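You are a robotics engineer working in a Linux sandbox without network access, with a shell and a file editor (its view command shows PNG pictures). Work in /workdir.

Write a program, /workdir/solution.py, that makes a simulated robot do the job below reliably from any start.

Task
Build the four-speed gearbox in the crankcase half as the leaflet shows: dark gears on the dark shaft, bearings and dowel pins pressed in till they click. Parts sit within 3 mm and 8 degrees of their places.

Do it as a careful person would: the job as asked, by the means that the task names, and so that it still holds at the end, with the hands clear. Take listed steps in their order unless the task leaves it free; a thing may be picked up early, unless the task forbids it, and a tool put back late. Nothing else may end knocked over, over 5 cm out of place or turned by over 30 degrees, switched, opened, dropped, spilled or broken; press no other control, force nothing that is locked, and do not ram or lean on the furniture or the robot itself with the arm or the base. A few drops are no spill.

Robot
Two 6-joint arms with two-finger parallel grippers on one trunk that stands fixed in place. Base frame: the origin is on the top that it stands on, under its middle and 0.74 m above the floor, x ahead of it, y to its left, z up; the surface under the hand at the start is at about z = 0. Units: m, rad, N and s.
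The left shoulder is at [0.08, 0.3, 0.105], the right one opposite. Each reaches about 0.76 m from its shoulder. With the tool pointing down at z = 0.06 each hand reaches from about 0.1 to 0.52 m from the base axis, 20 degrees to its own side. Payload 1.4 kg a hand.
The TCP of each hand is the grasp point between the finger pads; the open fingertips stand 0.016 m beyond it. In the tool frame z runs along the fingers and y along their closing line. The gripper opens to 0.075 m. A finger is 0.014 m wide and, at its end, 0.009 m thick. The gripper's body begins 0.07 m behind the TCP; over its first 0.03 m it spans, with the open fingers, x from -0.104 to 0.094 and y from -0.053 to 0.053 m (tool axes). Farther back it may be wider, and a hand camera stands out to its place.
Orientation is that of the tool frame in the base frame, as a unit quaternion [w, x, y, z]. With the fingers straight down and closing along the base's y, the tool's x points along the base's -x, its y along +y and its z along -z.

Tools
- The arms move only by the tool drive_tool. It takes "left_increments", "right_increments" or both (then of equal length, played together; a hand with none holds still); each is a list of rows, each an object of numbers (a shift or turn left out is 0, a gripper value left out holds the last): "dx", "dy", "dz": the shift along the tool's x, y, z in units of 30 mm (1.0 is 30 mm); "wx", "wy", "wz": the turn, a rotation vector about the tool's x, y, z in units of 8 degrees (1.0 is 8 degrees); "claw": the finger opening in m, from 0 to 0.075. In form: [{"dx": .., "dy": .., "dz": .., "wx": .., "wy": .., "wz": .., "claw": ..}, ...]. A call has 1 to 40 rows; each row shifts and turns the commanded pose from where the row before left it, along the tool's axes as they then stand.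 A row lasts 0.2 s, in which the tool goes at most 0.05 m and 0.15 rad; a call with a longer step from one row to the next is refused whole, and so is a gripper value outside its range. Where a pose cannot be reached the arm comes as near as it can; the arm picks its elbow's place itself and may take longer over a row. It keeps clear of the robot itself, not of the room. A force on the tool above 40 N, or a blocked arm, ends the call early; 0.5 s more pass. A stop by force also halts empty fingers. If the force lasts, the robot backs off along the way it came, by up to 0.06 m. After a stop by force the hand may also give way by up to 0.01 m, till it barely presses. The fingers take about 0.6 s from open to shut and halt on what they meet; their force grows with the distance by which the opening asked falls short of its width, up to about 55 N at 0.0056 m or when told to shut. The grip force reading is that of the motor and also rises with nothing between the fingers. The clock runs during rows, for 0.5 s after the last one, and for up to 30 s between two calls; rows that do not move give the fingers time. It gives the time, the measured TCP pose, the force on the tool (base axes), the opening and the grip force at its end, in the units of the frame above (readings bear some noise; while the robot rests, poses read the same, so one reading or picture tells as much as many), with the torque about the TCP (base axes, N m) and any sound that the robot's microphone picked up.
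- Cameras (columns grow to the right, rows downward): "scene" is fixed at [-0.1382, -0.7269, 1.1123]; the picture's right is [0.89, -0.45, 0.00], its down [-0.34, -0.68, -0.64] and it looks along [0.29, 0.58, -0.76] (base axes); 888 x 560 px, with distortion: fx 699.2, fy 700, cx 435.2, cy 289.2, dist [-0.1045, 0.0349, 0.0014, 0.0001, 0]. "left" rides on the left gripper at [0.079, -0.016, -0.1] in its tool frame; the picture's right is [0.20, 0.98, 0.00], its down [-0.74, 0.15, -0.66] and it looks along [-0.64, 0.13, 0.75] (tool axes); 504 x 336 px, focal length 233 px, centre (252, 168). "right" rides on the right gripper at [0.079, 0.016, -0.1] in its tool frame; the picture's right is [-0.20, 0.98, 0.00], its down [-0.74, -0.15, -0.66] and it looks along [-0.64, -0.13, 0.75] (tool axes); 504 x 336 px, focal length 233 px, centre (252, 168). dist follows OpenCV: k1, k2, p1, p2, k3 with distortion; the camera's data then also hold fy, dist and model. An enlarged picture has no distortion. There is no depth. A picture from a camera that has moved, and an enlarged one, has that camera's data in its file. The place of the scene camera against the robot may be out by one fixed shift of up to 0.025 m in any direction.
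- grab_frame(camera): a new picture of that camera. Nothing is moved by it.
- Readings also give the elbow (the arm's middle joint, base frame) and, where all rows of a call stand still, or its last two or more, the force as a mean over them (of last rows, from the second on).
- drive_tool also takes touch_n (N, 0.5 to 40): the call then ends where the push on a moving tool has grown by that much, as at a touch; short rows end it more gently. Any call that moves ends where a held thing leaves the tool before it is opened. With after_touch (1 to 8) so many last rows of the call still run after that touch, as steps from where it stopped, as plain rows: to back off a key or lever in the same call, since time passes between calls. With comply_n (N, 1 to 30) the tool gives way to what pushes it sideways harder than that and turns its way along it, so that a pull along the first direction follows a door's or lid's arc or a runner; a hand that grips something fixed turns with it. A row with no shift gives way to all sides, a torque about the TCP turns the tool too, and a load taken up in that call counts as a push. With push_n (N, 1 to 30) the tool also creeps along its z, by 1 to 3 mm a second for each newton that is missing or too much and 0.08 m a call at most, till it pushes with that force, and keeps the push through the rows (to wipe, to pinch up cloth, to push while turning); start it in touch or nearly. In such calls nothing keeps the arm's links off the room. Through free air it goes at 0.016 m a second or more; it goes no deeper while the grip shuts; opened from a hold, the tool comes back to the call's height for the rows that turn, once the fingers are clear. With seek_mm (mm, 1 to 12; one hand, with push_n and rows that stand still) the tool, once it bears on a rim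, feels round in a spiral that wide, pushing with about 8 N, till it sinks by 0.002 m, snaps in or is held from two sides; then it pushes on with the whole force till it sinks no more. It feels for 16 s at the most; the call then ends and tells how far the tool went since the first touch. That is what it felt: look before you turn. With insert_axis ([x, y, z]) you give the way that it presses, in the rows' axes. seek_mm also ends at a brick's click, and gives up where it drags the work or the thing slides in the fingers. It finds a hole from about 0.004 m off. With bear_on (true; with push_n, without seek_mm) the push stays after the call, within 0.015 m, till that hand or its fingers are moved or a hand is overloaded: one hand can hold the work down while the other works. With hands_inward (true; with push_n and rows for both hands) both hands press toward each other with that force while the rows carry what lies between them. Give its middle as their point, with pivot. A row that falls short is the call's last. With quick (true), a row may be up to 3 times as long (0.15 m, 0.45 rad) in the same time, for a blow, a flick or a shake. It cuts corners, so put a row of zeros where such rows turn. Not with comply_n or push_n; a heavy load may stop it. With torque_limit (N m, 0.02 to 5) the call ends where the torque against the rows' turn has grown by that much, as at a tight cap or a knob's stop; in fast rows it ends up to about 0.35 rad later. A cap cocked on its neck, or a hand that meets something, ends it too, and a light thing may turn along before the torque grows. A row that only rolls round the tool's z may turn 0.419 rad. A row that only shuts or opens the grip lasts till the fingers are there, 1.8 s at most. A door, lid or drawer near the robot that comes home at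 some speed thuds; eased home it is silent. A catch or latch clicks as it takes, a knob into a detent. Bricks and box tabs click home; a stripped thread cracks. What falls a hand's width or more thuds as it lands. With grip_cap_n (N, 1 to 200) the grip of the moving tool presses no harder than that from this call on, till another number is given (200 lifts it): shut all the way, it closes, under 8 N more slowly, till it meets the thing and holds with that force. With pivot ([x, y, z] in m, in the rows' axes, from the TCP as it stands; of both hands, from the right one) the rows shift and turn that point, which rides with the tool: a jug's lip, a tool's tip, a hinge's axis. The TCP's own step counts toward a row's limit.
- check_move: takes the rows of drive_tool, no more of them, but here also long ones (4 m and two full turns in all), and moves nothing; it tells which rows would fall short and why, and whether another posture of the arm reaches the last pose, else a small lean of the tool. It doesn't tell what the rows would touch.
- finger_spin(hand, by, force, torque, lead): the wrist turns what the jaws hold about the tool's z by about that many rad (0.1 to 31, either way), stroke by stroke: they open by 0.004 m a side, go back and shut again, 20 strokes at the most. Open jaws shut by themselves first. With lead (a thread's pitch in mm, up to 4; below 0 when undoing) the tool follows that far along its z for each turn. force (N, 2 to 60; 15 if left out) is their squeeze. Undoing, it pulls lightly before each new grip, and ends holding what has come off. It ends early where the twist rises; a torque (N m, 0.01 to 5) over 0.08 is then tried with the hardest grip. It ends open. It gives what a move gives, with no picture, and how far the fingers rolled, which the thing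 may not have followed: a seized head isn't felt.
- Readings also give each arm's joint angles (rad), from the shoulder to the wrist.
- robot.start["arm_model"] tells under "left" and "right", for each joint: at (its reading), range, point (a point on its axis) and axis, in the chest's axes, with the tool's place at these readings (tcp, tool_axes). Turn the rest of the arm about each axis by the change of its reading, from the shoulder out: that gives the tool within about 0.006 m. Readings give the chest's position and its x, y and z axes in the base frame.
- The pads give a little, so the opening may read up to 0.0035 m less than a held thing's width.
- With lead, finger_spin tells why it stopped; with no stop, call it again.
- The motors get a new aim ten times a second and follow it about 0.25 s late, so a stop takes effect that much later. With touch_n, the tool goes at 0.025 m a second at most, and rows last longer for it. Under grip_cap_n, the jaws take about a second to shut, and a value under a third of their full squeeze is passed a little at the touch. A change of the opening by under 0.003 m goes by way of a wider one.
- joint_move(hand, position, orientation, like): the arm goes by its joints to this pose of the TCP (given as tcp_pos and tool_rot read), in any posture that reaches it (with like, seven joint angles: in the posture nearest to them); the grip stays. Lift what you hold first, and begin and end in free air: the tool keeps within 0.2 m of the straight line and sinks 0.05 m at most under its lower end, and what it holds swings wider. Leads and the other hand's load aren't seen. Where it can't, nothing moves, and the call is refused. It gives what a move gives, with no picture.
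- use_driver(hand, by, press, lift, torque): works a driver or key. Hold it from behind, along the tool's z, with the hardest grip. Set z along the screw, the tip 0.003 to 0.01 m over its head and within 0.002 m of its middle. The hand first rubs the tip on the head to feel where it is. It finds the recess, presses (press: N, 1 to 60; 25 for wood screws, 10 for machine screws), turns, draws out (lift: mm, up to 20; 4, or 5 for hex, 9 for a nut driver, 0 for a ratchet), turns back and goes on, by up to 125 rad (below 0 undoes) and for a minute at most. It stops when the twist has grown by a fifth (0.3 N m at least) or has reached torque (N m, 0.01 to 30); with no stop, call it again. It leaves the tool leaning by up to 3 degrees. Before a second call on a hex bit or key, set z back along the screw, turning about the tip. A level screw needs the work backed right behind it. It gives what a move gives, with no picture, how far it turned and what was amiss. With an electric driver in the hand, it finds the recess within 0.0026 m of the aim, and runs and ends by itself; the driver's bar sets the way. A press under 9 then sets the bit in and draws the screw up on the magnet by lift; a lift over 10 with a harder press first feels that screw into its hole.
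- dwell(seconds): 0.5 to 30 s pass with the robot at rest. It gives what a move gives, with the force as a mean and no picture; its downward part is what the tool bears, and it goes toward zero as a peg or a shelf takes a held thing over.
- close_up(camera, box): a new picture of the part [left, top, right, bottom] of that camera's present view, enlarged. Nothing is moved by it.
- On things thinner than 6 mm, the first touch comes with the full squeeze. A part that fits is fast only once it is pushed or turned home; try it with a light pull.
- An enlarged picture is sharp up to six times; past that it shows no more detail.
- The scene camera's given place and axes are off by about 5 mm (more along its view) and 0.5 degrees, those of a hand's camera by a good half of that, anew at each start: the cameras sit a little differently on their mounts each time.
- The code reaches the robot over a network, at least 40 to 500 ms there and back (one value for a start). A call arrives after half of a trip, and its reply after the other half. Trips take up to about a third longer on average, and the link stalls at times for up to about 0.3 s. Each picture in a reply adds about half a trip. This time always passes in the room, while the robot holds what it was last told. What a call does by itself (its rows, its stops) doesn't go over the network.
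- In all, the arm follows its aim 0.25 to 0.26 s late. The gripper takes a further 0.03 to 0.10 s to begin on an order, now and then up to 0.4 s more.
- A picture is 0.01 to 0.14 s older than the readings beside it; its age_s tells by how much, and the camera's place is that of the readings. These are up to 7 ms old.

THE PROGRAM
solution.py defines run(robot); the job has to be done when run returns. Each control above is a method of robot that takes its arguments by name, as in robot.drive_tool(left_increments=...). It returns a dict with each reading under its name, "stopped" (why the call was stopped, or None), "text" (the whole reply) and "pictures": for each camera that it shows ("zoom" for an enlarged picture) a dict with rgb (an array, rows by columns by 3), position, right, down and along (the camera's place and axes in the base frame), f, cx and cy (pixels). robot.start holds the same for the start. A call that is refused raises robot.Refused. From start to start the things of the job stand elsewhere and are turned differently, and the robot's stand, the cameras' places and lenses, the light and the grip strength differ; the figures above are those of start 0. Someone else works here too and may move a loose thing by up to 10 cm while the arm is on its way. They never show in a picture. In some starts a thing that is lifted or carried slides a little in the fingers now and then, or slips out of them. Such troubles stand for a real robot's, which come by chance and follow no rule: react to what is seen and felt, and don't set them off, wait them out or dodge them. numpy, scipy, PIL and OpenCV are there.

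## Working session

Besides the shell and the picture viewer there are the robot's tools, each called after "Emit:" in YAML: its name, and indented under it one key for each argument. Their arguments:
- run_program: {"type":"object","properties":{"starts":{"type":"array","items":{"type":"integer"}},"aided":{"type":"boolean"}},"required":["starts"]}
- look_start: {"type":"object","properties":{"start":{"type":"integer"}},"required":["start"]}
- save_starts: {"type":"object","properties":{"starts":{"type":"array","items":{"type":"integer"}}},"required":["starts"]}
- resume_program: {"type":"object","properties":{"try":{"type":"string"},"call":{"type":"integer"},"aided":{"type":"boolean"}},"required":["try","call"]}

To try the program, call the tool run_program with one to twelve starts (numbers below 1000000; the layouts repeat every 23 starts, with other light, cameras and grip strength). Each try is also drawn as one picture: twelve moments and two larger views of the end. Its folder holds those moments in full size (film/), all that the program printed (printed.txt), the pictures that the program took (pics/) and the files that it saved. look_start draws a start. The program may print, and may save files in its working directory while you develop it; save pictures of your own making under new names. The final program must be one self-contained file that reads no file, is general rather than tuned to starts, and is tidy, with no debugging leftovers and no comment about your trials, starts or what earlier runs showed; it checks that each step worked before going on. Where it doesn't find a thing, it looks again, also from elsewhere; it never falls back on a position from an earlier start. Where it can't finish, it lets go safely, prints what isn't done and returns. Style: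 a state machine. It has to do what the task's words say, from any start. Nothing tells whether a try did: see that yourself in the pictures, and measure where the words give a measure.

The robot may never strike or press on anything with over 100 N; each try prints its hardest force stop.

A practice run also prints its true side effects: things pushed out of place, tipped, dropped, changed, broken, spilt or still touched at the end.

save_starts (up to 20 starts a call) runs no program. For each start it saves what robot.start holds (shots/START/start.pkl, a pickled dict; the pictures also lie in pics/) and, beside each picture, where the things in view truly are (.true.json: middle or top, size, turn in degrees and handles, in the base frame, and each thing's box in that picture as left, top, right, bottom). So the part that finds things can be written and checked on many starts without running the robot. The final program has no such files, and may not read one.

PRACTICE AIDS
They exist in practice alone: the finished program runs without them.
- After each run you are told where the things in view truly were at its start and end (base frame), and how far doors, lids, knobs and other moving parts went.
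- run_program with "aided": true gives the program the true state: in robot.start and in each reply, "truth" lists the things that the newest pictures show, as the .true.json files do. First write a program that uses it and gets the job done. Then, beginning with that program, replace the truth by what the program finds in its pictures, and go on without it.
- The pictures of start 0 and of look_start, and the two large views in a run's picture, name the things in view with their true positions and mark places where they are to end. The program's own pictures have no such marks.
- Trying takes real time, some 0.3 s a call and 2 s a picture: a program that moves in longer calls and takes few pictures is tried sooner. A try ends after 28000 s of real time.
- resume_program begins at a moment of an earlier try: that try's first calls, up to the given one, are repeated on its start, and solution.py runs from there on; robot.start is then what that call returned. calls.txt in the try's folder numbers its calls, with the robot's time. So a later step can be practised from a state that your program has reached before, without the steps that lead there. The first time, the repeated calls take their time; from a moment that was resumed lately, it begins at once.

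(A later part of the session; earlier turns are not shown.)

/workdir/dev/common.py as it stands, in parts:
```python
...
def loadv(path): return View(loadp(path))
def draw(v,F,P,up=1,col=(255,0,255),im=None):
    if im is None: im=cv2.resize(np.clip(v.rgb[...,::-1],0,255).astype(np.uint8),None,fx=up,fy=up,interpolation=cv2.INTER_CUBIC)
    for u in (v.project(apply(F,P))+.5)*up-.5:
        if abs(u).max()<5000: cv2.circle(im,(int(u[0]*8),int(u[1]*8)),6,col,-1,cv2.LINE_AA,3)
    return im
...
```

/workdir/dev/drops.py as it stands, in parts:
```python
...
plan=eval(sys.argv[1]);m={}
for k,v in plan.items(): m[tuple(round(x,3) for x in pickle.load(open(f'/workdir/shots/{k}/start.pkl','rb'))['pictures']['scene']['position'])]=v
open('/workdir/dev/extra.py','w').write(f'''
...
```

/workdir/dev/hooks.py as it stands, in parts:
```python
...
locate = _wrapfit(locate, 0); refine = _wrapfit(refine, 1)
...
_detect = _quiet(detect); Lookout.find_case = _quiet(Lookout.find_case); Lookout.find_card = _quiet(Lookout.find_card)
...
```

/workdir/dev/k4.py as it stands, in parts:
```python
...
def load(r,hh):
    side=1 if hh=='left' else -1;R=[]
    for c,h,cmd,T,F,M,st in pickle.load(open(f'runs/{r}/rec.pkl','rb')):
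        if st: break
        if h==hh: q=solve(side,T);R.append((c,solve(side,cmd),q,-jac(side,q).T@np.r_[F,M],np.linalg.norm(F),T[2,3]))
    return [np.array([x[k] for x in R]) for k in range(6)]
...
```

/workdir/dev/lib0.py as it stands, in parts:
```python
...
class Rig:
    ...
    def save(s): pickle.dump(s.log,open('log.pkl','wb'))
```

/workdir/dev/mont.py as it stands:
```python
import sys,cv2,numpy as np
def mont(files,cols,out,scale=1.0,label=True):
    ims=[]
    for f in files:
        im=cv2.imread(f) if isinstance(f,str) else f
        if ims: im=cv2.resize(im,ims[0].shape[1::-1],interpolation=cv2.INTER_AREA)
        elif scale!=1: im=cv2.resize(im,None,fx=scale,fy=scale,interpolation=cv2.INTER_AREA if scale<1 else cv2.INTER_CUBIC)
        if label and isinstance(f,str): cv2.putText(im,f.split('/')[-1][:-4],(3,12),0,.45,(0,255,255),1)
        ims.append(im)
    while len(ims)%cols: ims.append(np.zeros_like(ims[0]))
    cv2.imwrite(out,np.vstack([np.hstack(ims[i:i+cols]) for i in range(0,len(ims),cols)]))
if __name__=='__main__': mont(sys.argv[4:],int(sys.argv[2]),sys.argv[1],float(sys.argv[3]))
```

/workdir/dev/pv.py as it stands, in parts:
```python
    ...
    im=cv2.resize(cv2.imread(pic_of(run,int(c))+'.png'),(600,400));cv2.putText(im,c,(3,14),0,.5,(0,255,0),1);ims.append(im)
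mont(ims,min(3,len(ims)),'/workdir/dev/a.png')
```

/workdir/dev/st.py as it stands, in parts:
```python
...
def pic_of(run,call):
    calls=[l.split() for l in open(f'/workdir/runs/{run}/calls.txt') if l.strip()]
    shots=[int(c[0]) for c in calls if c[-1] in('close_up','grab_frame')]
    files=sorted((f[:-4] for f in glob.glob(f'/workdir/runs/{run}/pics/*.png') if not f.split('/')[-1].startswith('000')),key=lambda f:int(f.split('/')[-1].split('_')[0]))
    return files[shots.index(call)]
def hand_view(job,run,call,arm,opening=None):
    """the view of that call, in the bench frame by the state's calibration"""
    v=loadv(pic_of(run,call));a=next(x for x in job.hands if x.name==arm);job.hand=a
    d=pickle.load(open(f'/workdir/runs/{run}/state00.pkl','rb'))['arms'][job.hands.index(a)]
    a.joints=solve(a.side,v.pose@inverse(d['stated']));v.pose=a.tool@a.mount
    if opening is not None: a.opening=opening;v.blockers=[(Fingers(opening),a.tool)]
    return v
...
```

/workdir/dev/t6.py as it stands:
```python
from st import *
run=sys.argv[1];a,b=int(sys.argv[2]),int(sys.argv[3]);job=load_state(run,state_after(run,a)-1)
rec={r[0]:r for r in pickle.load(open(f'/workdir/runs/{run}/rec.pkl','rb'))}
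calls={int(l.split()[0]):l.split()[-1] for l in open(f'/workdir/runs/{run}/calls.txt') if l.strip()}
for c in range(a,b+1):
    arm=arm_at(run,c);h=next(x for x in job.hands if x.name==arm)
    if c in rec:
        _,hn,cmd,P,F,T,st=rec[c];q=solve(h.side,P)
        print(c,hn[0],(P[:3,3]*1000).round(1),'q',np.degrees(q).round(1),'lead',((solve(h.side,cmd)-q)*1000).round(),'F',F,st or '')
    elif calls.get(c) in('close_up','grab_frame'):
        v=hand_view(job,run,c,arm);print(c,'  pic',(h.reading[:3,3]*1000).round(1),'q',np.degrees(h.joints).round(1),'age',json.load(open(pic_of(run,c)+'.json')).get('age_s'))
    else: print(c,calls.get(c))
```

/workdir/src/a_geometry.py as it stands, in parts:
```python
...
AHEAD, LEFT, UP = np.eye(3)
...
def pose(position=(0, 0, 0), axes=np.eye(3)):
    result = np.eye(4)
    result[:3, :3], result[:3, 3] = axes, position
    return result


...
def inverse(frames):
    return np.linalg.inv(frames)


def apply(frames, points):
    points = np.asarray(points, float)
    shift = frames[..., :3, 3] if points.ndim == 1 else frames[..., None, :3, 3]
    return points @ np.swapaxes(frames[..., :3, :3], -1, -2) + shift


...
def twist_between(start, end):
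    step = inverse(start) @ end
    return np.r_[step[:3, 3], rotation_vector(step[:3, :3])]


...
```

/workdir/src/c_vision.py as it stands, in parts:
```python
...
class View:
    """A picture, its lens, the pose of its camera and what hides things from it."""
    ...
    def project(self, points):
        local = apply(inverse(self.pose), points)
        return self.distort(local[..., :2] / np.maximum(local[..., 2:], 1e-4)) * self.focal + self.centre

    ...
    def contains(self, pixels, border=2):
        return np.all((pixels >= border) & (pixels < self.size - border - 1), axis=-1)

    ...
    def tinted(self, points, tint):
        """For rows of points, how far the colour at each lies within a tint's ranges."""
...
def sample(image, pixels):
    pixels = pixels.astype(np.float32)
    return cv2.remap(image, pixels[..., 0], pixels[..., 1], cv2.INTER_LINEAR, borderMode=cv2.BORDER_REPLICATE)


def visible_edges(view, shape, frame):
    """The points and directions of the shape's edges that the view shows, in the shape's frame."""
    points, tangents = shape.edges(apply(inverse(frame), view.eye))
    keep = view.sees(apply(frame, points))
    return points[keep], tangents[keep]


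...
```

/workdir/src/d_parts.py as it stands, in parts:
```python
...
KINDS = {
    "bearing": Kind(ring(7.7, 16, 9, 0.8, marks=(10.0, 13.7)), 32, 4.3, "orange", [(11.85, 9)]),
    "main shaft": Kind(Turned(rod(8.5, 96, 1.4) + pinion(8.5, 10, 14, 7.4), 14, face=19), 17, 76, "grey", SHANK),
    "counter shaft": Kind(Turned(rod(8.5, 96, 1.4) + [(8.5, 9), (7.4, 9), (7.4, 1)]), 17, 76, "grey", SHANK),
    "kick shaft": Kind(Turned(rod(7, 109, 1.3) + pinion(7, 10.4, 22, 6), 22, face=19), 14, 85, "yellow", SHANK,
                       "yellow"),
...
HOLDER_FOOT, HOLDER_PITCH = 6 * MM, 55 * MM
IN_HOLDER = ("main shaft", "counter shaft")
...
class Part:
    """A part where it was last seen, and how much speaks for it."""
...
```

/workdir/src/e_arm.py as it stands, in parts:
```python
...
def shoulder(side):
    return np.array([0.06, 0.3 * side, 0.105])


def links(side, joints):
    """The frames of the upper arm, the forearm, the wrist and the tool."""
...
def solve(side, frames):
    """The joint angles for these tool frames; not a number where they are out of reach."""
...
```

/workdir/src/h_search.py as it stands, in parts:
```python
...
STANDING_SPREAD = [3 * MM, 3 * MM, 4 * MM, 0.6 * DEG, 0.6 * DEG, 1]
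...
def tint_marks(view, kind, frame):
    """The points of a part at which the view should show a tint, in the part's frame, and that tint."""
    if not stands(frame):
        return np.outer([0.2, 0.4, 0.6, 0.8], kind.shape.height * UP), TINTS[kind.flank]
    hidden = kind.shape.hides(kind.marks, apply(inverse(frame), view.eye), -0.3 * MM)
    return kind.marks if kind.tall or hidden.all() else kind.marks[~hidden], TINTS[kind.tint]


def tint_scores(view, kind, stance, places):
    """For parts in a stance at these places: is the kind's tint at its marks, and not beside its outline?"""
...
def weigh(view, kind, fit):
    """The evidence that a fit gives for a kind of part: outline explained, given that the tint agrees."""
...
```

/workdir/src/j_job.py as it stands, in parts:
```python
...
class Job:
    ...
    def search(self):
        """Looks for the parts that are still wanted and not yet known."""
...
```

```bash
cd /workdir/dev && cat > t7.py <<'E'
from st import *
# lead at rest against posture, for joints that have just moved a good way
rows=[]
for st in range(12):
    rec=pickle.load(open(f'/workdir/runs/014_start{st}/rec.pkl','rb'))
    prev={}
    for c,h,cmd,P,F,T,stop in rec:
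        side=1 if h=='left' else -1
        q=solve(side,P);a=solve(side,cmd)
        if h in prev and not stop and np.isfinite(q).all() and np.isfinite(a).all():
            q0,a0=prev[h]
            if np.abs(q-q0).max()<0.25 and np.linalg.norm(F)<6:
                L=links(side,q)
                out=[np.linalg.norm((f[:3,3]-shoulder(side))[:2]) for f in L]
                rows.append((st,side,*out,*(q-q0),*(a-q),*q))
        prev[h]=(q,a)
R=np.array(rows);np.save('/tmp/leads.npy',R)
for j in range(6):
    print('joint',j)
    d=R[:,6+j];l=R[:,12+j]*1000;r=R[:,4]
    for lo,hi in zip([0,.15,.22,.29,.35,.41,.45],[.15,.22,.29,.35,.41,.45,.6]):
        m=(r>=lo)&(r<hi)
        up=l[m&(d>0.012)];dn=l[m&(d<-0.012)]
        if len(up)>4 and len(dn)>4: print(f'  wrist out {lo}-{hi}: n {len(up)},{len(dn)} + {np.median(up):.1f}±{up.std():.1f}  - {np.median(dn):.1f}±{dn.std():.1f}  band {(np.median(up)-np.median(dn))/2:.1f} sag {(np.median(up)+np.median(dn))/2:.1f}')
E
python3 t7.py
```

```text
joint 0
  wrist out 0.29-0.35: n 24,45 + 4.9±1.6  - -5.9±2.7  band 5.4 sag -0.5
  wrist out 0.35-0.41: n 14,12 + 4.1±3.3  - -6.0±2.5  band 5.1 sag -0.9
joint 1
  wrist out 0.15-0.22: n 64,34 + 8.6±3.4  - -11.5±13.2  band 10.1 sag -1.5
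  wrist out 0.22-0.29: n 91,67 + 10.5±5.4  - -18.0±4.0  band 14.3 sag -3.7
  wrist out 0.29-0.35: n 246,226 + 14.6±5.1  - -21.9±16.1  band 18.3 sag -3.7
  wrist out 0.35-0.41: n 134,90 + 17.8±67.5  - -27.4±74.3  band 22.6 sag -4.8
  wrist out 0.41-0.45: n 45,27 + 17.4±67.0  - -26.5±6.9  band 22.0 sag -4.6
  wrist out 0.45-0.6: n 67,54 + 13.6±18.1  - -27.5±17.5  band 20.5 sag -7.0
joint 2
  wrist out 0.15-0.22: n 50,24 + 11.4±6.5  - -16.8±7.9  band 14.1 sag -2.7
  wrist out 0.22-0.29: n 95,51 + 12.3±3.5  - -19.1±12.7  band 15.7 sag -3.4
  wrist out 0.29-0.35: n 399,128 + 11.3±5.1  - -17.7±23.6  band 14.5 sag -3.2
  wrist out 0.35-0.41: n 171,91 + 10.5±7.1  - -16.4±54.1  band 13.5 sag -2.9
  wrist out 0.41-0.45: n 103,63 + 10.3±10.1  - -19.6±11.5  band 15.0 sag -4.7
  wrist out 0.45-0.6: n 134,99 + 9.2±15.0  - -10.0±23.8  band 9.6 sag -0.4
joint 3
  wrist out 0.15-0.22: n 27,56 + 10.4±155.0  - -11.4±3.0  band 10.9 sag -0.5
  wrist out 0.22-0.29: n 52,101 + 12.6±43.0  - -14.1±8.3  band 13.3 sag -0.8
  wrist out 0.29-0.35: n 135,408 + 11.3±32.5  - -13.9±6.3  band 12.6 sag -1.3
  wrist out 0.35-0.41: n 93,172 + 10.2±9.5  - -13.0±6.5  band 11.6 sag -1.4
  wrist out 0.41-0.45: n 63,112 + 9.3±6.9  - -12.5±7.3  band 10.9 sag -1.6
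  wrist out 0.45-0.6: n 101,147 + 5.1±21.5  - -15.1±9.8  band 10.1 sag -5.0
joint 4
  wrist out 0.29-0.35: n 19,29 + 11.9±3.5  - -14.2±8.8  band 13.0 sag -1.2
  wrist out 0.35-0.41: n 15,8 + 8.5±22.7  - -11.2±2.4  band 9.8 sag -1.4
  wrist out 0.45-0.6: n 12,24 + 10.9±3.3  - -11.1±4.0  band 11.0 sag -0.1
joint 5
  wrist out 0.29-0.35: n 28,50 + 9.5±3.1  - -9.9±3.0  band 9.7 sag -0.2
  wrist out 0.35-0.41: n 18,21 + 6.5±30.4  - -9.6±300.4  band 8.0 sag -1.6
```

```bash
cd /workdir && for s in 0 1 2 3 4 6 7 10 11; do echo "== $s"; grep "EXC\|heard': '\(pop\|thud\|[a-r]\)" runs/014_start$s/log.txt | cut -c1-150; done; echo; grep -v "rival\|TEXT\| \. drive" runs/014_start7/log.txt | cut -c1-190 | grep -B14 -A12 "the part between" | head -60;  grep -v "rival\|TEXT\| \. drive" runs/014_start1/log.txt | cut -c1-190 | grep -B14 -A16 "not the part's width" | head -50
```

```text
== 0
== 1
  68  239.3   EXC Interrupted('the robot would be in its own way') ['approach:1918']
  84  270.0     . drive l 23  p [268.8 218.1 163.7] F [ 0.4 -0.6  0.7] w 0.0 43.9 stopped in row 10 (left hand): the held thing left the tool; the com
  84  270.0   EXC Interrupted('stopped in row 10 (left hand): the held thing left the tool; the commanded pose is now the measured one') ['carry:2004'
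 111  317.5   EXC Interrupted("the grip is not the part's width") ['grasp:1933']
== 2
 363  629.1   EXC Interrupted('stopped in row 5 (right hand): the held thing left the tool; the commanded pose is now the measured one') ['grasp:1937'
 462  795.5   EXC Unseen('the part between the fingers') ['grasp:1929']
 480  819.6   EXC Unseen('the part between the fingers') ['grasp:1929']
 521  921.3   EXC Unseen('the case') ['carry:2006']
 526  929.3   EXC Unseen('the case') ['carry:2006']
 531  939.2   EXC Unseen('the case') ['carry:2006']
== 3
== 4
 856 1653.0     . drive l 4  p [336.7 187.4  93.4] F [-0.3  0.9  8. ] w 8.5 51.7  {'heard': 'pop'}
 888 1699.8   EXC Interrupted('stopped in row 14 (left hand): the force on the tool passed its limit at 43 N (the readings are from after the stop); t
 974 1856.9     . drive l 2  p [360.6  97.7 131.7] F [-0.4  0.5  0.9] w 22.1 52.0  {'heard': 'pop', 'stops so far': '1, the hardest at 43 N'}
== 6
 291  523.3   EXC Interrupted('stopped in row 9 (right hand): the held thing left the tool; the commanded pose is now the measured one') ['carry:2004'
 464  785.1     . drive r 30  p [ 346.8 -544.1  183.2] F [-1.  -0.3 -0.8] w 0.1 42.3 stopped in row 12 (right hand): the held thing left the tool; the
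 464  785.1   EXC Interrupted('stopped in row 12 (right hand): the held thing left the tool; the commanded pose is now the measured one') ['carry:2004
== 7
 573 1098.0   EXC Unseen('the part between the fingers') ['grasp:1929']
== 10
  98  244.0   EXC Unseen('the case') ['align:2024']
 306  602.2   EXC Interrupted('no way there') ['approach:1903', 'travel:1627', 'route:1203']
== 11
  65  244.9     . drive r 17  p [ 359.5 -356.4  132.6] F [ 0.5 -0.1 -0.8] w 0.1 37.2 stopped in row 14 (right hand): the held thing left the tool; the
  65  244.9   EXC Interrupted('stopped in row 14 (right hand): the held thing left the tool; the commanded pose is now the measured one') ['carry:2004

 561 1078.0   height -1.6
 561 1078.0 RELEASE 
 564 1083.1 CHECK 
 565 1083.1   fit Case q0.80 n281 d [ 0.2  0.2 -0.3] [ 0.1 -0.  -0. ] at [ 368.3 -307.4   -0.3] z [-0.  -0.1]
 566 1083.1   fit dowel pin q0.52 n98 d [ 0.4 -0.1  0.5] [  0.9   1.  -17.9] at [ 338.4 -217.5   41.5] z [1.1 0.7]
 566 1083.1    
 566 1083.1 CHOOSE ('dowel pin', 'far pin')
 566 1083.1   plan right  cost 7.5 tilt 10.0 spin -96.0 from [ 132.8 -472.4] 
 566 1083.1 APPROACH 
 569 1093.8   fit dowel pin q0.70 n120 d [-0.2 -1.1  0.6] [ 0.9 -0.5 11.6] at [ 132.6 -473.5    0.6] z [-0.4 -0.9]
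 570 1093.8    
 570 1093.8 GRASP 
 571 1096.5   centre True 0 [-0.5  1.3] h -2.3
 573 1098.0   fit dowel pin q0.45 n115 d [-0.2  0.3  0.6] [-0.1  0.1 -1.3] at [ 132.5 -473.2    0.6] z [0.1 0.1]
 573 1098.0   EXC Unseen('the part between the fingers') ['grasp:1929']
 573 1098.0 RECOVER 
 577 1104.7 CHOOSE ('dowel pin', 'far pin')
 577 1104.7   plan right  cost 7.5 tilt 10.0 spin -24.0 from [ 132.7 -473.5] 
 577 1104.7 APPROACH 
 580 1113.2   fit dowel pin q0.73 n118 d [ 2.9 -0.5 -1.9] [ 1.5  1.8 -0.1] at [ 135.6 -474.    -1.9] z [ 2.1 -1.1]
 581 1113.2    
 581 1113.2 GRASP 
 582 1116.0   centre True 0 [-0.3 -0.1] h 0.2
 584 1117.5   fit dowel pin q0.60 n116 d [-1.1  0.2 -1. ] [-0.7 -0.  -2.4] at [ 134.9 -474.    -1. ] z [-0.2  0.7]
 585 1119.7   centre True 1 [ 1.  -0.2] h -0.6
 588 1123.0   fit dowel pin q0.75 n58 d [-2.1  0.3  1.8] [-0.6 -0.5 17. ] at [ 132.8 -473.5   25.4] z [-0.8  0.8]
 588 1123.0   hold [ 4.5 -0.1 27.7] [-7.5  0.8] w 8.4 
  83  266.6   fit bearing q0.83 n214 d [ 0.4 -1.3  0.1] [-0.2 -0.1  1. ] at [231.8 250.5  23.7] z [-0.5  0.2]
  83  266.6   hold [ 0.6 -0.1 21.7] [-4.3  0.5] w 29.9 
  83  266.6 CARRY 
  84  270.0   EXC Interrupted('stopped in row 10 (left hand): the held thing left the tool; the commanded pose is now the measured one') ['carry:2004', 'travel:1627', 'follow:921', 'command:
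  84  270.0 RECOVER 
  88  275.5 CHOOSE ('bearing', 'main')
  88  275.5   plan left  cost 7.1 tilt 0.0 spin 156.0 from [ 131.7 -179.5] 
  88  275.5 APPROACH 
  92  287.1   fit bearing q0.70 n251 d [-5.9  0.5  3.6] [-0.5 -0.2 -5.7] at [ 125.8 -179.     3.6] z [-0.2  0.5]
  93  287.1    truth [ 148. -187.    5.] tilt 0 z [0. 9.]
  93  287.1 GRASP 
 101  300.3   centre False 7 [ 6.4 -5.3] h 172.1
 103  306.9   fit bearing q0.68 n248 d [ 2.5 -0.4  1.5] [-0.2  0.2  1. ] at [ 131.7 -179.     1.5] z [0.2 0.2]
 110  316.1   centre False 7 [-1.8 -4.2] h 175.0
 111  317.5   EXC Interrupted("the grip is not the part's width") ['grasp:1933']
 111  317.5 RECOVER 
 115  323.8 CHOOSE ('bearing', 'main')
 115  323.8   plan left  cost 7.3 tilt 20.0 spin -12.0 from [ 131.2 -177.8] 
 115  323.8 APPROACH 
 119  341.8   fit bearing q0.86 n237 d [ 1.3 -0.   1. ] [-1.  -0.1 -2. ] at [ 132.5 -177.8    1. ] z [0.1 1. ]
 120  341.8    truth [ 148. -187.    5.] tilt 0 z [0. 9.]
 120  341.8 GRASP 
 128  353.2   centre False 7 [-0.   1.4] h 5.9
 130  354.9   fit bearing q0.83 n231 d [ 0.4 -0.1  2.1] [-0.6 -0.3  2.7] at [ 132.4 -177.5    2.1] z [-0.2  0.7]
 131  356.8   centre True 1 [-0.8  0.5] h -0.2
 134  359.9   fit bearing q0.87 n194 d [ 4.1 -0.3 -0.7] [ 0.1 -0.3  5.7] at [ 136.9 -175.1   23. ] z [-0.2 -0.4]
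 134  359.9   hold [-0.8 -0.1 23.9] [-18.7   0.3] w 29.5 
 134  359.9 CARRY 
 136  367.4   fit Case q0.77 n632 d [-1.  -2.1 -2.3] [ 0.1 -0.1  0.2] at [345.6 110.4  -2.3] z [-0.1 -0.1]
 137  367.4   fit bearing q0.75 n193 d [-0.1  0.1  0.1] [0.  0.1 2.3] at [349.1 155.6  55.3] z [1.  0.2]
 138  370.9   hold [-0.6 -0.2 23.8] [-18.8   0.3] w 29.5 short 6.4 spin -71.8
```

```bash
cd /workdir && python3 - <<'E'
import re,glob
for s in range(12):
    L=open(f'runs/014_start{s}/log.txt').read().split('\n')
    cur=None;out=[]
    incheck=False
    for l in L:
        m=re.match(r'\s*(\d+)\s+([\d.]+) ([A-Z_]+) ?(.*)',l)
        if m:
            if incheck and len(q)!=1 and (len(q)==0 or q[0]<0.5): out.append(f'{cur}:{q}')
            elif incheck and q[0]<0.5: out.append(f'{cur}:{q}')
            incheck=m.group(3)=='CHECK';q=[];seen=set()
            if m.group(3)=='CHOOSE' and m.group(4): cur=m.group(4)
        elif incheck:
            m=re.match(r'\s*(\d+)\s+[\d.]+\s+fit (?!Case)(.*?) q([\d.]+) n(\d+)',l)
            if m and m.group(1) not in seen: seen.add(m.group(1));q.append(float(m.group(3)))
    print(s,out)
E
```

```text
0 []
1 []
2 ["('bearing', 'main'):[0.47]"]
3 ["('dowel pin', 'far pin'):[0.33, 0.43, 0.3]"]
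4 []
5 ["('bearing', 'counter'):[0.43, 0.89]", "('bearing', 'counter'):[0.46]"]
6 ["('bearing', 'main'):[0.41]"]
7 ["('bearing', 'main'):[0.43]", "('dowel pin', 'far pin'):[0.29, 0.33, 0.19]"]
8 []
9 ["('main shaft', 'main'):[0.21, 0.15, 0.22]"]
10 []
11 ["('bearing', 'main'):[0.49]"]
```

```bash
cd /workdir/dev && python3 t6.py 014_start1 88 102; cat > t8.py <<'E'
from st import *
out=[];FF=[]
for st in (0,1,2,3,4,6,7,10):
    run=f'014_start{st}'
    rec={r[0]:r for r in pickle.load(open(f'/workdir/runs/{run}/rec.pkl','rb'))}
    calls=[l.split() for l in open(f'/workdir/runs/{run}/calls.txt') if l.strip()]
    shots=[int(c[0]) for c in calls if c[-1] in('close_up','grab_frame')]
    T={int(c[0]):float(c[1]) for c in calls}
    files=sorted((f[:-4] for f in glob.glob(f'/workdir/runs/{run}/pics/*.png') if not f.split('/')[-1].startswith('000')),key=lambda f:int(f.split('/')[-1].split('_')[0]))
    S=pickle.load(open(f'/workdir/runs/{run}/state00.pkl','rb'))['arms']
    last=None
    f=np.array([np.linalg.norm(r[4]) for r in rec.values()]);print(st,'force pct',np.percentile(f,[50,90,95,98]).round(1))
    for c in sorted(T):
        if c in rec: last=(rec[c][1],rec[c][3],T[c],0);t0=T[c]
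        elif c in shots and last:
            j=json.load(open(files[shots.index(c)]+'.json'))
            if j['position'][2]>0.7: continue
            j['rgb']=np.zeros((2,2,3));P=View(j).pose@inverse(S[0 if last[0]=='left' else 1]['stated'])
            side=1 if last[0]=='left' else -1;q=solve(side,P)
            out.append((st,last[3],np.degrees(q[2]),T[c]-t0,T[c]-last[2],np.linalg.norm((P-last[1])[:3,3])*1000));last=(last[0],P,T[c],last[3]+1)
R=np.array(out);R=R[np.isfinite(R).all(1)&(R[:,5]<50)]
for k in (0,1):
    print('after', 'drive' if k==0 else 'picture')
    for lo,hi in zip([0,35,45,55,65,80,100],[35,45,55,65,80,100,180]):
        m=(np.minimum(R[:,1],1)==k)&(R[:,2]>=lo)&(R[:,2]<hi)
        if m.sum(): print(f'  elbow {lo}-{hi} n {m.sum()} moved pct50/90/max',np.percentile(R[m,5],[50,90,100]).round(2),'dt',np.median(R[m,3]).round(2))
E
python3 t8.py
```

```text
88 joint_move
89 joint_move
90 l [ 146.1 -188.9  233.5] q [  85.7   34.6   39.3   83.3   92.6 -108.7] lead [ -1. 246.  68. -28. -30. -51.] F [-0.4, 4.4, -1.8] 
91 l [ 147.5 -204.9  196.7] q [  85.6   36.7   44.5   77.7   92.5 -109.3] lead [ -1. 252.  79. -26. -33. -41.] F [0.4, -0.9, 1.6] 
92   pic [ 146.4 -205.7  196.9] q [  85.8   37.3   43.3   78.4   92.5 -109.2] age 0.11
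93 check_move
94 l [ 140.9 -191.4  254. ] q [  86.6   28.3   47.7   75.2   93.4 -108.8] lead [  7. 386.  73. -46. -55. -43.] F [0.2, 1.1, -0.7] 
95 l [ 137.9 -153.9  244.2] q [  86.6   28.6   45.1   86.4   93.  -106.9] lead [ -1. 388.  46.  21. -59. -43.] F [0.7, 0.2, 0.3] 
96 l [ 138.3 -156.9  223.1] q [  86.6   30.9   45.5   86.4   93.  -104.8] lead [ -1. 421.  -6.  50. -65. -48.] F [0.8, 0.1, -0.7] 
97 l [ 138.6 -162.6  222.5] q [  86.5   32.3   43.6   86.2   92.6 -102.7] lead [  2. 401.  36. -18. -62. -46.] F [-0.8, 2.4, -2.2] 
98 l [ 137.6 -165.9  223.5] q [  86.5   33.3   41.7   86.4   92.  -100.7] lead [  0. 402.  33.  21. -63. -46.] F [0.3, 2.7, -1.9] 
99 l [ 136.8 -166.   222.4] q [ 86.4  33.5  41.5  86.3  91.2 -98.7] lead [  2. 416.   5.  44. -56. -44.] F [0.1, 3.4, -2.7] 
100 l [ 135.6 -166.1  221.1] q [ 86.3  33.9  41.   86.4  90.7 -96.8] lead [ -0. 414.  10.  40. -59. -44.] F [-0.5, 4.1, -2.4] 
101 l [ 135.4 -168.6  219.2] q [ 86.3  34.6  40.2  86.1  90.4 -95. ] lead [  1. 410.  14.  46. -59. -41.] F [0.1, 3.1, -2.8] 
102 l [ 133.8 -190.3  238.2] q [  87.4   26.9   53.1   72.1   93.1 -107.3] lead [ -6. 434.  16. -18. -48. -71.] F [-1.2, 4.3, -2.1] 
0 force pct [1.9 4.  4.5 5.1]
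1 force pct [2.1 4.2 4.8 5.7]
2 force pct [1.6 3.2 4.2 5.4]
3 force pct [1.9 3.5 4.4 5.6]
4 force pct [ 2.1  4.8  6.3 20.6]
6 force pct [1.6 3.2 3.8 4.9]
7 force pct [1.8 3.4 4.6 7.2]
10 force pct [1.8 3.7 4.8 6.3]
after drive
  elbow 0-35 n 16 moved pct50/90/max [0.94 3.33 7.58] dt 0.3
  elbow 35-45 n 65 moved pct50/90/max [0.93 1.47 4.95] dt 0.3
  elbow 45-55 n 79 moved pct50/90/max [0.79 1.25 2.04] dt 0.3
  elbow 55-65 n 89 moved pct50/90/max [0.63 1.16 1.52] dt 0.3
  elbow 65-80 n 189 moved pct50/90/max [0.79 1.22 2.64] dt 0.3
  elbow 80-100 n 448 moved pct50/90/max [0.72 1.15 1.71] dt 0.3
  elbow 100-180 n 357 moved pct50/90/max [0.63 1.1  1.74] dt 0.3
after picture
  elbow 0-35 n 2 moved pct50/90/max [0.12 0.12 0.12] dt 1.5
  elbow 35-45 n 24 moved pct50/90/max [0.12 0.21 0.31] dt 1.4
  elbow 45-55 n 28 moved pct50/90/max [0.1  0.17 0.6 ] dt 1.55
  elbow 55-65 n 17 moved pct50/90/max [0.11 0.27 0.5 ] dt 1.4
  elbow 65-80 n 90 moved pct50/90/max [0.11 0.16 0.21] dt 1.4
  elbow 80-100 n 217 moved pct50/90/max [0.11 0.17 0.48] dt 1.4
  elbow 100-180 n 60 moved pct50/90/max [0.13 0.2  0.32] dt 1.4
```

```bash
cd /workdir/dev && python3 - <<'E'
from common import *
for st in range(12):
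    s=pickle.load(open(f'/workdir/shots/{st}/start.pkl','rb'))
    for h,side in (('left',1),('right',-1)):
        w,x,y,z=s[h+'_tool_rot'];P=pose(s[h+'_tcp_pos'],Rotation.from_quat([x,y,z,w]).as_matrix())
        q=np.delete(s[h+'_joint angles'],2);F=links(side,q)[-1];V=View(s['pictures'][h]).pose
        print(st,h[0],'joints-tcp',((q-solve(side,P))*1000).round(1),(twist_between(P,F)*1000).round(2),'mount by tcp',((inverse(P)@V)[:3,3]*1000).round(2),'by joints',((inverse(F)@V)[:3,3]*1000).round(2))
E
```

```text
0 l joints-tcp [ 0.7  0.1 -0.7  1.1 -0.7 -2.2] [ 0.11 -0.25 -0.15  0.65  0.54  2.93] mount by tcp [  78.9   -15.94 -100.1 ] by joints [ 78.8  -15.98 -99.9 ]
0 r joints-tcp [-0.4 -1.7  1.4 -0.2  0.4 -1.2] [ 0.3  -0.25 -0.24  0.42 -0.48 -0.87] mount by tcp [  78.53   16.76 -100.7 ] by joints [  78.17   17.03 -100.51]
1 l joints-tcp [-0.1 -0.5 -0.1  1.1  0.3 -0. ] [ 0.25  0.1  -0.21 -0.34  0.56 -0.09] mount by tcp [  79.04  -16.95 -100.23] by joints [ 78.85 -17.01 -99.99]
1 r joints-tcp [-0.5  0.3 -0.5  0.6  0.3 -0.4] [ 0.03 -0.22 -0.03  0.24  0.43  0.14] mount by tcp [  78.92   16.71 -100.8 ] by joints [  78.94   16.9  -100.74]
2 l joints-tcp [ 0.1 -0.9  1.8 -0.4  0.3 -0.8] [ 0.32  0.05  0.11 -0.31  0.52  0.93] mount by tcp [ 79.7  -16.83 -99.81] by joints [ 79.42 -16.92 -99.88]
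2 r joints-tcp [-1.4 -1.8  1.5 -0.2 -1.5 -0.4] [ 0.3   0.32 -0.14  0.16 -1.61  1.01] mount by tcp [  79.03   16.98 -100.76] by joints [  78.58   16.56 -100.74]
3 l joints-tcp [ 0.5  1.5  0.  -1.  -0.7 -0.5] [-0.25 -0.25  0.53  0.67  0.54  0.94] mount by tcp [  79.4   -16.43 -100.05] by joints [  79.69  -16.33 -100.52]
3 r joints-tcp [ 0.9  1.  -4.   2.2  1.3  0.9] [-0.32 -0.31 -0.69  1.33  0.71  0.01] mount by tcp [  78.59   16.54 -101.35] by joints [  78.98   16.72 -100.62]
4 l joints-tcp [-0.4 -0.8  0.1 -0.8 -0.7 -1.3] [-0.17  0.07 -0.19  0.68 -1.5   0.96] mount by tcp [  77.87  -16.3  -100.04] by joints [ 77.88 -16.51 -99.96]
4 r joints-tcp [-1.1 -0.2  0.8  0.9 -0.6 -2. ] [ 0.39 -0.36  0.07 -0.56  1.51 -0.91] mount by tcp [  79.06   15.49 -100.82] by joints [  78.8    15.98 -100.76]
5 l joints-tcp [-0.6  0.2  0.2 -1.8 -0.7 -0.5] [-0.4   0.1   0.17  0.7  -1.46 -0.03] mount by tcp [  78.17  -17.09 -100.06] by joints [  78.42  -17.26 -100.33]
5 r joints-tcp [-0.6 -0.4  0.3 -0.3  0.4  0.5] [-0.02 -0.25 -0.06  0.38 -0.48  1.1 ] mount by tcp [  79.22   16.35 -100.8 ] by joints [  79.22   16.48 -100.79]
6 l joints-tcp [ 0.2  0.2 -1.4  1.8  0.3  0.3] [ 0.11 -0.04 -0.31 -0.34  0.56 -0.07] mount by tcp [  78.7   -15.64 -100.04] by joints [ 78.65 -15.56 -99.69]
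6 r joints-tcp [-0.2  1.5 -1.3  2.7  1.1 -0.2] [ 0.38  0.17  0.09 -2.02  2.34 -0.01] mount by tcp [  78.32   16.29 -100.84] by joints [  78.17   16.32 -100.71]
7 l joints-tcp [-0.1  0.1  0.2  0.3 -0.6  1. ] [ 0.11 -0.13  0.04  0.62  0.54 -1.08] mount by tcp [  78.91  -15.84 -100.35] by joints [  78.87  -15.69 -100.34]
7 r joints-tcp [-0.7 -0.7  0.9  1.1  0.3 -0.7] [ 0.48  0.26 -0.08 -0.91  0.8  -0.01] mount by tcp [  78.52   16.59 -100.75] by joints [  78.12   16.42 -100.59]
8 l joints-tcp [-1.4  1.9 -3.8  2.4 -2.7 -2.3] [-0.31  0.1  -0.29  2.71  0.52  0.96] mount by tcp [  78.61  -16.64 -100.64] by joints [  78.96  -17.09 -100.27]
8 r joints-tcp [-0.6  0.4 -2.   1.7 -0.5 -1.6] [ 0.11 -0.15 -0.33 -0.43 -0.33 -1.01] mount by tcp [  79.12   16.08 -100.68] by joints [  78.96   16.36 -100.38]
9 l joints-tcp [ 0.7  0.5 -0.4  0.4 -0.7 -0.2] [ 0.01 -0.33  0.07  0.63  0.55  0.93] mount by tcp [  78.83  -15.78 -100.21] by joints [  78.86  -15.59 -100.23]
9 r joints-tcp [ 0.1 -2.6  3.1 -1.9  0.4 -0.8] [ 0.28 -0.09 -0.12  0.42 -1.45 -0.9 ] mount by tcp [  78.62   16.15 -100.46] by joints [  78.18   16.27 -100.46]
10 l joints-tcp [-0.1  1.5 -2.8  0.8 -0.6 -0.1] [-0.45 -0.06 -0.16  0.65 -0.5  -0.05] mount by tcp [  78.24  -16.95 -100.08] by joints [ 78.65 -16.95 -99.95]
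10 r joints-tcp [-0.2 -1.4  0.1 -0.8 -0.7 -0.2] [-0.1  -0.12 -0.37  1.49 -1.58 -0.01] mount by tcp [  79.28   16.44 -100.68] by joints [  79.22   16.41 -100.46]
11 l joints-tcp [-0.7  0.6  0.1  0.8 -0.7 -0.7] [ 0.21  0.15  0.18  0.67  1.52 -0.04] mount by tcp [  79.2   -16.03 -100.24] by joints [  79.14  -16.25 -100.29]
11 r joints-tcp [ 0.5  0.2  0.2  1.1 -0.6 -0.4] [ 0.31  0.25  0.07 -0.54  1.54 -0.88] mount by tcp [  78.73   16.65 -100.78] by joints [  78.57   16.53 -100.72]
```

```bash
cd /workdir && python3 - <<'E'
import re,glob,numpy as np
rows=[]
for s in (0,1,2,3,4,5,6,7,10):
    L=open(f'runs/014_start{s}/log.txt').read().split('\n')
    cur=None;state=None;rec=None
    for l in L:
        m=re.match(r'\s*(\d+)\s+([\d.]+) ([A-Z_]+) ?(.*)',l)
        if m:
            state=m.group(3)
            if state=='CHOOSE' and m.group(4): cur=m.group(4)
            if state=='ENTER' and rec: rec['taps']+=1
            continue
        m=re.search(r'plan (\w+) (relay.*?)? cost ([\d.]+|inf) tilt (\S+)',l)
        if m: rec=dict(s=s,step=cur,hand=m.group(1),relay=bool(m.group(2)),cost=m.group(3),tilt=float(m.group(4)),n=[],taps=0,spin=None);rows.append(rec)
        m=re.search(r'short (\S+) spin (\S+)',l)
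        if m and rec: rec['spin']=m.group(2);rec['short']=m.group(1)
        m=re.search(r'fit Case q([\d.]+) n(\d+)',l)
        if m and state in('CARRY','ALIGN') and rec: rec['n'].append(int(m.group(2)))
for r in sorted(rows,key=lambda r:r['tilt']):
    if r['n'] and (r['taps']!=1 or min(r['n'])<200 or r['tilt']>28): print(r['s'],r['step'],r['hand'],r['cost'],'tilt',r['tilt'],'spin',r['spin'],'short',r.get('short'),'n',min(r['n']),max(r['n']),'enters',r['taps'])
print(len([r for r in rows if r['n']]), sum(r['relay'] for r in rows))
E
```

```text
5 ('kick shaft', 'kick') right 4.6 tilt -63.0 spin -60.3 short 0.0 n 359 383 enters 4
10 ('bearing', 'counter') right 9.1 tilt -10.0 spin 47.9 short 8.0 n 0 719 enters 2
1 ('yellow bright gear', 'counter') left 6.5 tilt 10.0 spin -83.8 short 0.0 n 224 256 enters 2
2 ('shift drum', 'drum') right 2.8 tilt 10.0 spin 11.5 short 0.0 n 199 233 enters 1
3 ('yellow bright gear', 'counter') right 5.9 tilt 10.0 spin -83.8 short 0.0 n 191 253 enters 1
7 ('shift drum', 'drum') right 3.0 tilt 10.0 spin 12.0 short 0.0 n 188 238 enters 1
0 ('shift drum', 'drum') left 3.2 tilt 15.0 spin -0.2 short 0.0 n 130 159 enters 1
4 ('dowel pin', 'near pin') left 8.8 tilt 15.0 spin -132.1 short 1.1 n 266 327 enters 2
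5 ('white bright gear', 'counter') left 8.6 tilt 15.0 spin -48.3 short 18.7 n 302 480 enters 2
5 ('red bright gear', 'counter') left 7.8 tilt 15.0 spin -84.3 short 0.0 n 178 241 enters 1
0 ('dowel pin', 'far pin') right 6.3 tilt 20.0 spin 47.8 short 7.0 n 267 275 enters 2
10 ('blue bright gear', 'counter') right 7.4 tilt 20.0 spin -84.1 short 0.0 n 196 206 enters 1
0 ('counter shaft', 'counter') right 2.0 tilt 25.0 spin 71.8 short 0.0 n 530 610 enters 3
0 ('dowel pin', 'near pin') left 9.6 tilt 25.0 spin 11.8 short 0.0 n 275 298 enters 2
4 ('counter shaft', 'counter') right 2.2 tilt 25.0 spin 59.9 short 0.0 n 575 668 enters 8
5 ('counter shaft', 'counter') right 2.1 tilt 25.0 spin 71.7 short 0.0 n 561 636 enters 2
6 ('dowel pin', 'far pin') right 7.4 tilt 25.0 spin 35.9 short 9.5 n 168 205 enters 1
0 ('main shaft', 'main') right 3.7 tilt 30.0 spin 59.8 short 0.0 n 438 496 enters 1
0 ('spacer ring', 'counter') left 9.0 tilt 30.0 spin -84.2 short 0.0 n 210 252 enters 1
1 ('main shaft', 'main') right 3.2 tilt 30.0 spin 60.2 short 0.0 n 407 525 enters 2
1 ('spacer ring', 'counter') right 9.1 tilt 30.0 spin 84.2 short 0.0 n 226 279 enters 5
2 ('kick shaft', 'kick') right 4.2 tilt 30.0 spin 11.5 short 0.0 n 237 270 enters 1
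3 ('shift drum', 'drum') right 8.3 tilt 30.0 spin 0.2 short 0.0 n 103 123 enters 3
4 ('main shaft', 'main') left 3.3 tilt 30.0 spin -36.1 short 0.0 n 621 679 enters 1
4 ('kick shaft', 'kick') right 3.7 tilt 30.0 spin 95.9 short 0.0 n 516 520 enters 1
6 ('red dark gear', 'main') right 9.5 tilt 30.0 spin -36.1 short 15.0 n 256 362 enters 1
3 ('kick shaft', 'kick') right 5.3 tilt 34.0 spin 12.2 short 0.0 n 215 237 enters 1
7 ('blue bright gear', 'counter') right 11.9 tilt 34.0 spin -72.0 short 0.0 n 177 203 enters 1
7 ('spacer ring', 'counter') right 10.7 tilt 34.0 spin -72.0 short 0.0 n 182 199 enters 1
2 ('dowel pin', 'far pin') right 11.2 tilt 38.0 spin 47.5 short 3.6 n 242 268 enters 8
10 ('bronze bush', 'counter') right 10.8 tilt 38.0 spin 71.9 short 0.0 n 174 188 enters 3
2 ('spacer ring', 'counter') right 13.8 tilt 42.0 spin None short None n 64 78 enters 0
4 ('bronze bush', 'counter') right 11.3 tilt 42.0 spin 83.9 short 0.0 n 205 239 enters 8
162 5
```

```bash
cd /workdir/dev && cat > t9.py <<'E'
from st import *
# which detect views show a place
run=sys.argv[1];p=np.array(eval(sys.argv[2]));name=sys.argv[3];ims=[]
for f in sorted(glob.glob(f'/workdir/runs/{run}/ov/*_detect.pkl')):
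    c=int(f.split('/')[-1][:4])
    if c>int(sys.argv[4]): break
    P,lo,hi,names=pickle.load(open(f,'rb'));v=loadv(pic_of(run,c));v.pose=P
    k=KINDS[name]
    if v.contains(v.project(p),-10) and (p[:2]>lo[:2]).all() and (p[:2]<hi[:2]).all():
        st=pose(HOLDER_FOOT*UP*(name in IN_HOLDER));part=Part(name,pose(p)@st)
        fit=locate(v,k.shape,part.frame,STANDING_SPREAD,0.02,3,level=True)
        sc=tint_scores(v,k,st,(fit.frame[:3,3]*[1,1,0])[None]);m,t=tint_marks(v,k,fit.frame)
        rgb=sample(v.rgb,v.project(apply(fit.frame,m))[None])[0];l=np.log(rgb+12)
        print(c,name in names,f'q{fit.quality:.2f} n{fit.count} tintscore',sc,'inside',v.tinted(apply(fit.frame,m)[None],t).mean().round(2),'ev',round(weigh(v,k,fit)),'rgb',np.median(rgb,0),'ab',np.median(l[:,0]-l[:,1]).round(2),np.median(l[:,2]-l[:,1]).round(2),fit.frame[:3,3])
        im=cv2.resize(draw(v,fit.frame,visible_edges(v,k.shape,fit.frame)[0][::3]),(600,400));cv2.putText(im,str(c),(3,14),0,.5,(0,255,0),1);ims.append(im)
mont(ims[:6],min(3,len(ims)),'/workdir/dev/'+sys.argv[5])
E
python3 t9.py 014_start8 "(0.311,-0.699,0)" "shift drum" 60 a.png; grep "detect\|missing" ../runs/014_start11/log.txt | cut -c1-260 | head -32;  grep "detect\|missing" ../runs/014_start9/log.txt | cut -c1-260 | head -8; python3 - <<'E'
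import json
for s in (9,11):
  d=json.load(open(f'/workdir/shots/{s}/pics/000_scene.true.json'))
  print([(t['name'],t.get('centre')[:2]) for t in (d if isinstance(d,list) else d.get('things',d))])
E
```

```text
6 True q0.77 n233 tintscore [0.42] inside 1.0 ev 148 rgb [42.79 42.24 39.12] ab -0.0 -0.06 [ 0.31 -0.7   0.  ]
14 True q0.77 n233 tintscore [0.42] inside 1.0 ev 148 rgb [49.24 48.96 44.89] ab -0.0 -0.07 [ 0.31 -0.7   0.  ]
38 True q0.03 n226 tintscore [0.] inside 1.0 ev 0 rgb [54.79 55.28 48.06] ab 0.01 -0.1 [ 0.31 -0.7  -0.  ]
44 True q0.70 n229 tintscore [0.42] inside 1.0 ev 113 rgb [47.96 48.22 42.65] ab 0.02 -0.09 [ 0.31 -0.7   0.  ]
   5   10.9   case [ 351.5 -384.8    0. ] card [ 538.5 -369.6    0. ] missing ['bearing', 'main shaft', 'counter shaft', 'kick shaft', 'white bright gear', 'red bright gear', 'red dark gear', 'yellow bright gear', 'yellow dark gear', 'blue bright gear', 'blue 
   6   10.9   detect 15 bearing [ 228. -546.] 191; kick shaft [ 280. -736.] 131; bronze bush [ 352. -556.] 125; bronze bush [ 351. -632.] 124; spacer ring [ 273. -808.] 102
   7   10.9   detect 15 bearing [ 228. -546.] 181; blue dark gear [ 208. -257.] 167; bronze bush [ 352. -556.] 129
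   8   10.9   detect 15 blue bright gear [ 272. -104.] 239; white bright gear [355.   3.] 235; red dark gear [ 314. -180.] 109
   9   10.9   detect 15 shift drum [ 437. -778.] 125; bronze bush [ 351. -632.] 121
  10   10.9   detect 15 red bright gear [ 494. -320.] 273
  11   10.9   detect 15 yellow bright gear [ 483. -134.] 251; white bright gear [355.   3.] 183
  14   82.2   detect 6 bearing [ 228. -546.] 187; spacer ring [ 156. -632.] 110; spacer ring [ 273. -808.] 102
  15   82.2   detect 6 bearing [ 228. -546.] 180
  16   82.2   detect 6 yellow dark gear [ 130. -162.] 183; red dark gear [ 314. -180.] 110; spacer ring [ 272. -103.] 66
  17   82.2   detect 6 
  18   82.2   detect 6 bearing [ 495. -320.] 60
  19   82.2   detect 6 yellow bright gear [ 483. -134.] 251
  25  128.8   detect 4 bearing [ 169. -385.] 123; bearing [ 228. -550.] 111
  27  137.3   detect 3 
  29  145.4   detect 3 dowel pin [ 274. -693.] 35
  31  152.3   detect 3 dowel pin [ 276. -692.] 27
  33  161.3   detect 3 
  35  170.6   detect 3 dowel pin [ 272. -691.] 25
  37  177.0   detect 3 counter shaft [ 474. -595.] 87
  39  182.8   detect 3 
  41  189.1   detect 3 
  43  195.4   detect 3 
  45  203.1   detect 3 
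  47  208.4   detect 3 counter shaft [ 469. -595.] 112; counter shaft [ 467. -538.] 81
  49  214.2   detect 1 
  51  218.1   detect 1 
  53  222.0   detect 1 
  53  222.0   case [ 351.5 -384.8    0. ] card [ 538.5 -369.6    0. ] missing ['dowel pin']
 108  309.4   detect 2 
 110  318.3   detect 2 bearing LYING [ 498. -321.] 36; dowel pin [ 190. -335.] 30
 112  329.1   detect 1 
  13   32.1   case [376.8 106.7   0. ] card [554.  108.8   0. ] missing ['bearing', 'main shaft', 'counter shaft', 'kick shaft', 'white bright gear', 'red bright gear', 'red dark gear', 'yellow bright gear', 'yellow dark gear', 'blue bright gear', 'blue dark g
  16   48.3   detect 15 spacer ring [ 362. -155.] 123; spacer ring [ 244. -290.] 60; dowel pin [ 364. -213.] 39
  17   48.3   detect 15 bearing [214. 249.] 149; bearing [180.  57.] 145; yellow dark gear [259.  68.] 141; white bright gear [324. 298.] 119
  18   48.3   detect 15 white bright gear [324. 298.] 179; bearing [214. 249.] 141
  19   48.3   detect 15 spacer ring [ 362. -155.] 108; dowel pin [ 364. -213.] 40
  20   48.3   detect 15 
  21   48.3   detect 15 blue bright gear [425. 438.] 163
  24  104.1   detect 10 bronze bush [ 241. -292.] 128; dowel pin [ 364. -213.] 39
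[('dark main shaft', [0.441, -0.055]), ('bright counter shaft', [0.442, -0.11]), ('shift drum', [0.186, -0.139]), ('kick starter shaft', [0.537, -0.2]), ('white-ringed bright gear', [0.306, 0.292]), ('red-ringed bright gear', [0.501, 0.145]), ('red-ringed dark gear', [0.147, 0.339]), ('yellow-ringed bright gear', [0.104, 0.153]), ('yellow-ringed dark gear', [0.242, 0.062]), ('blue-ringed bright gear', [0.407, 0.431]), ('blue-ringed dark gear', [0.274, 0.408]), ('spacer ring', [0.476, 0.023]), ('bronze bush', [0.237, -0.09]), ('bronze bush', [0.224, -0.297]), ('shaft bearing', [0.196, 0.243]), ('dowel pin', [0.347, -0.218])]
[('dark main shaft', [0.468, -0.546]), ('bright counter shaft', [0.471, -0.601]), ('shift drum', [0.446, -0.79]), ('kick starter shaft', [0.289, -0.75]), ('white-ringed bright gear', [0.361, -0.011]), ('red-ringed bright gear', [0.502, -0.333]), ('red-ringed dark gear', [0.322, -0.194]), ('yellow-ringed bright gear', [0.489, -0.147]), ('yellow-ringed dark gear', [0.137, -0.177]), ('blue-ringed bright gear', [0.279, -0.118]), ('blue-ringed dark gear', [0.216, -0.272]), ('spacer ring', [0.165, -0.646]), ('bronze bush', [0.36, -0.645]), ('spacer ring', [0.283, -0.821]), ('bronze bush', [0.361, -0.57]), ('shaft bearing', [0.178, -0.397])]
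```

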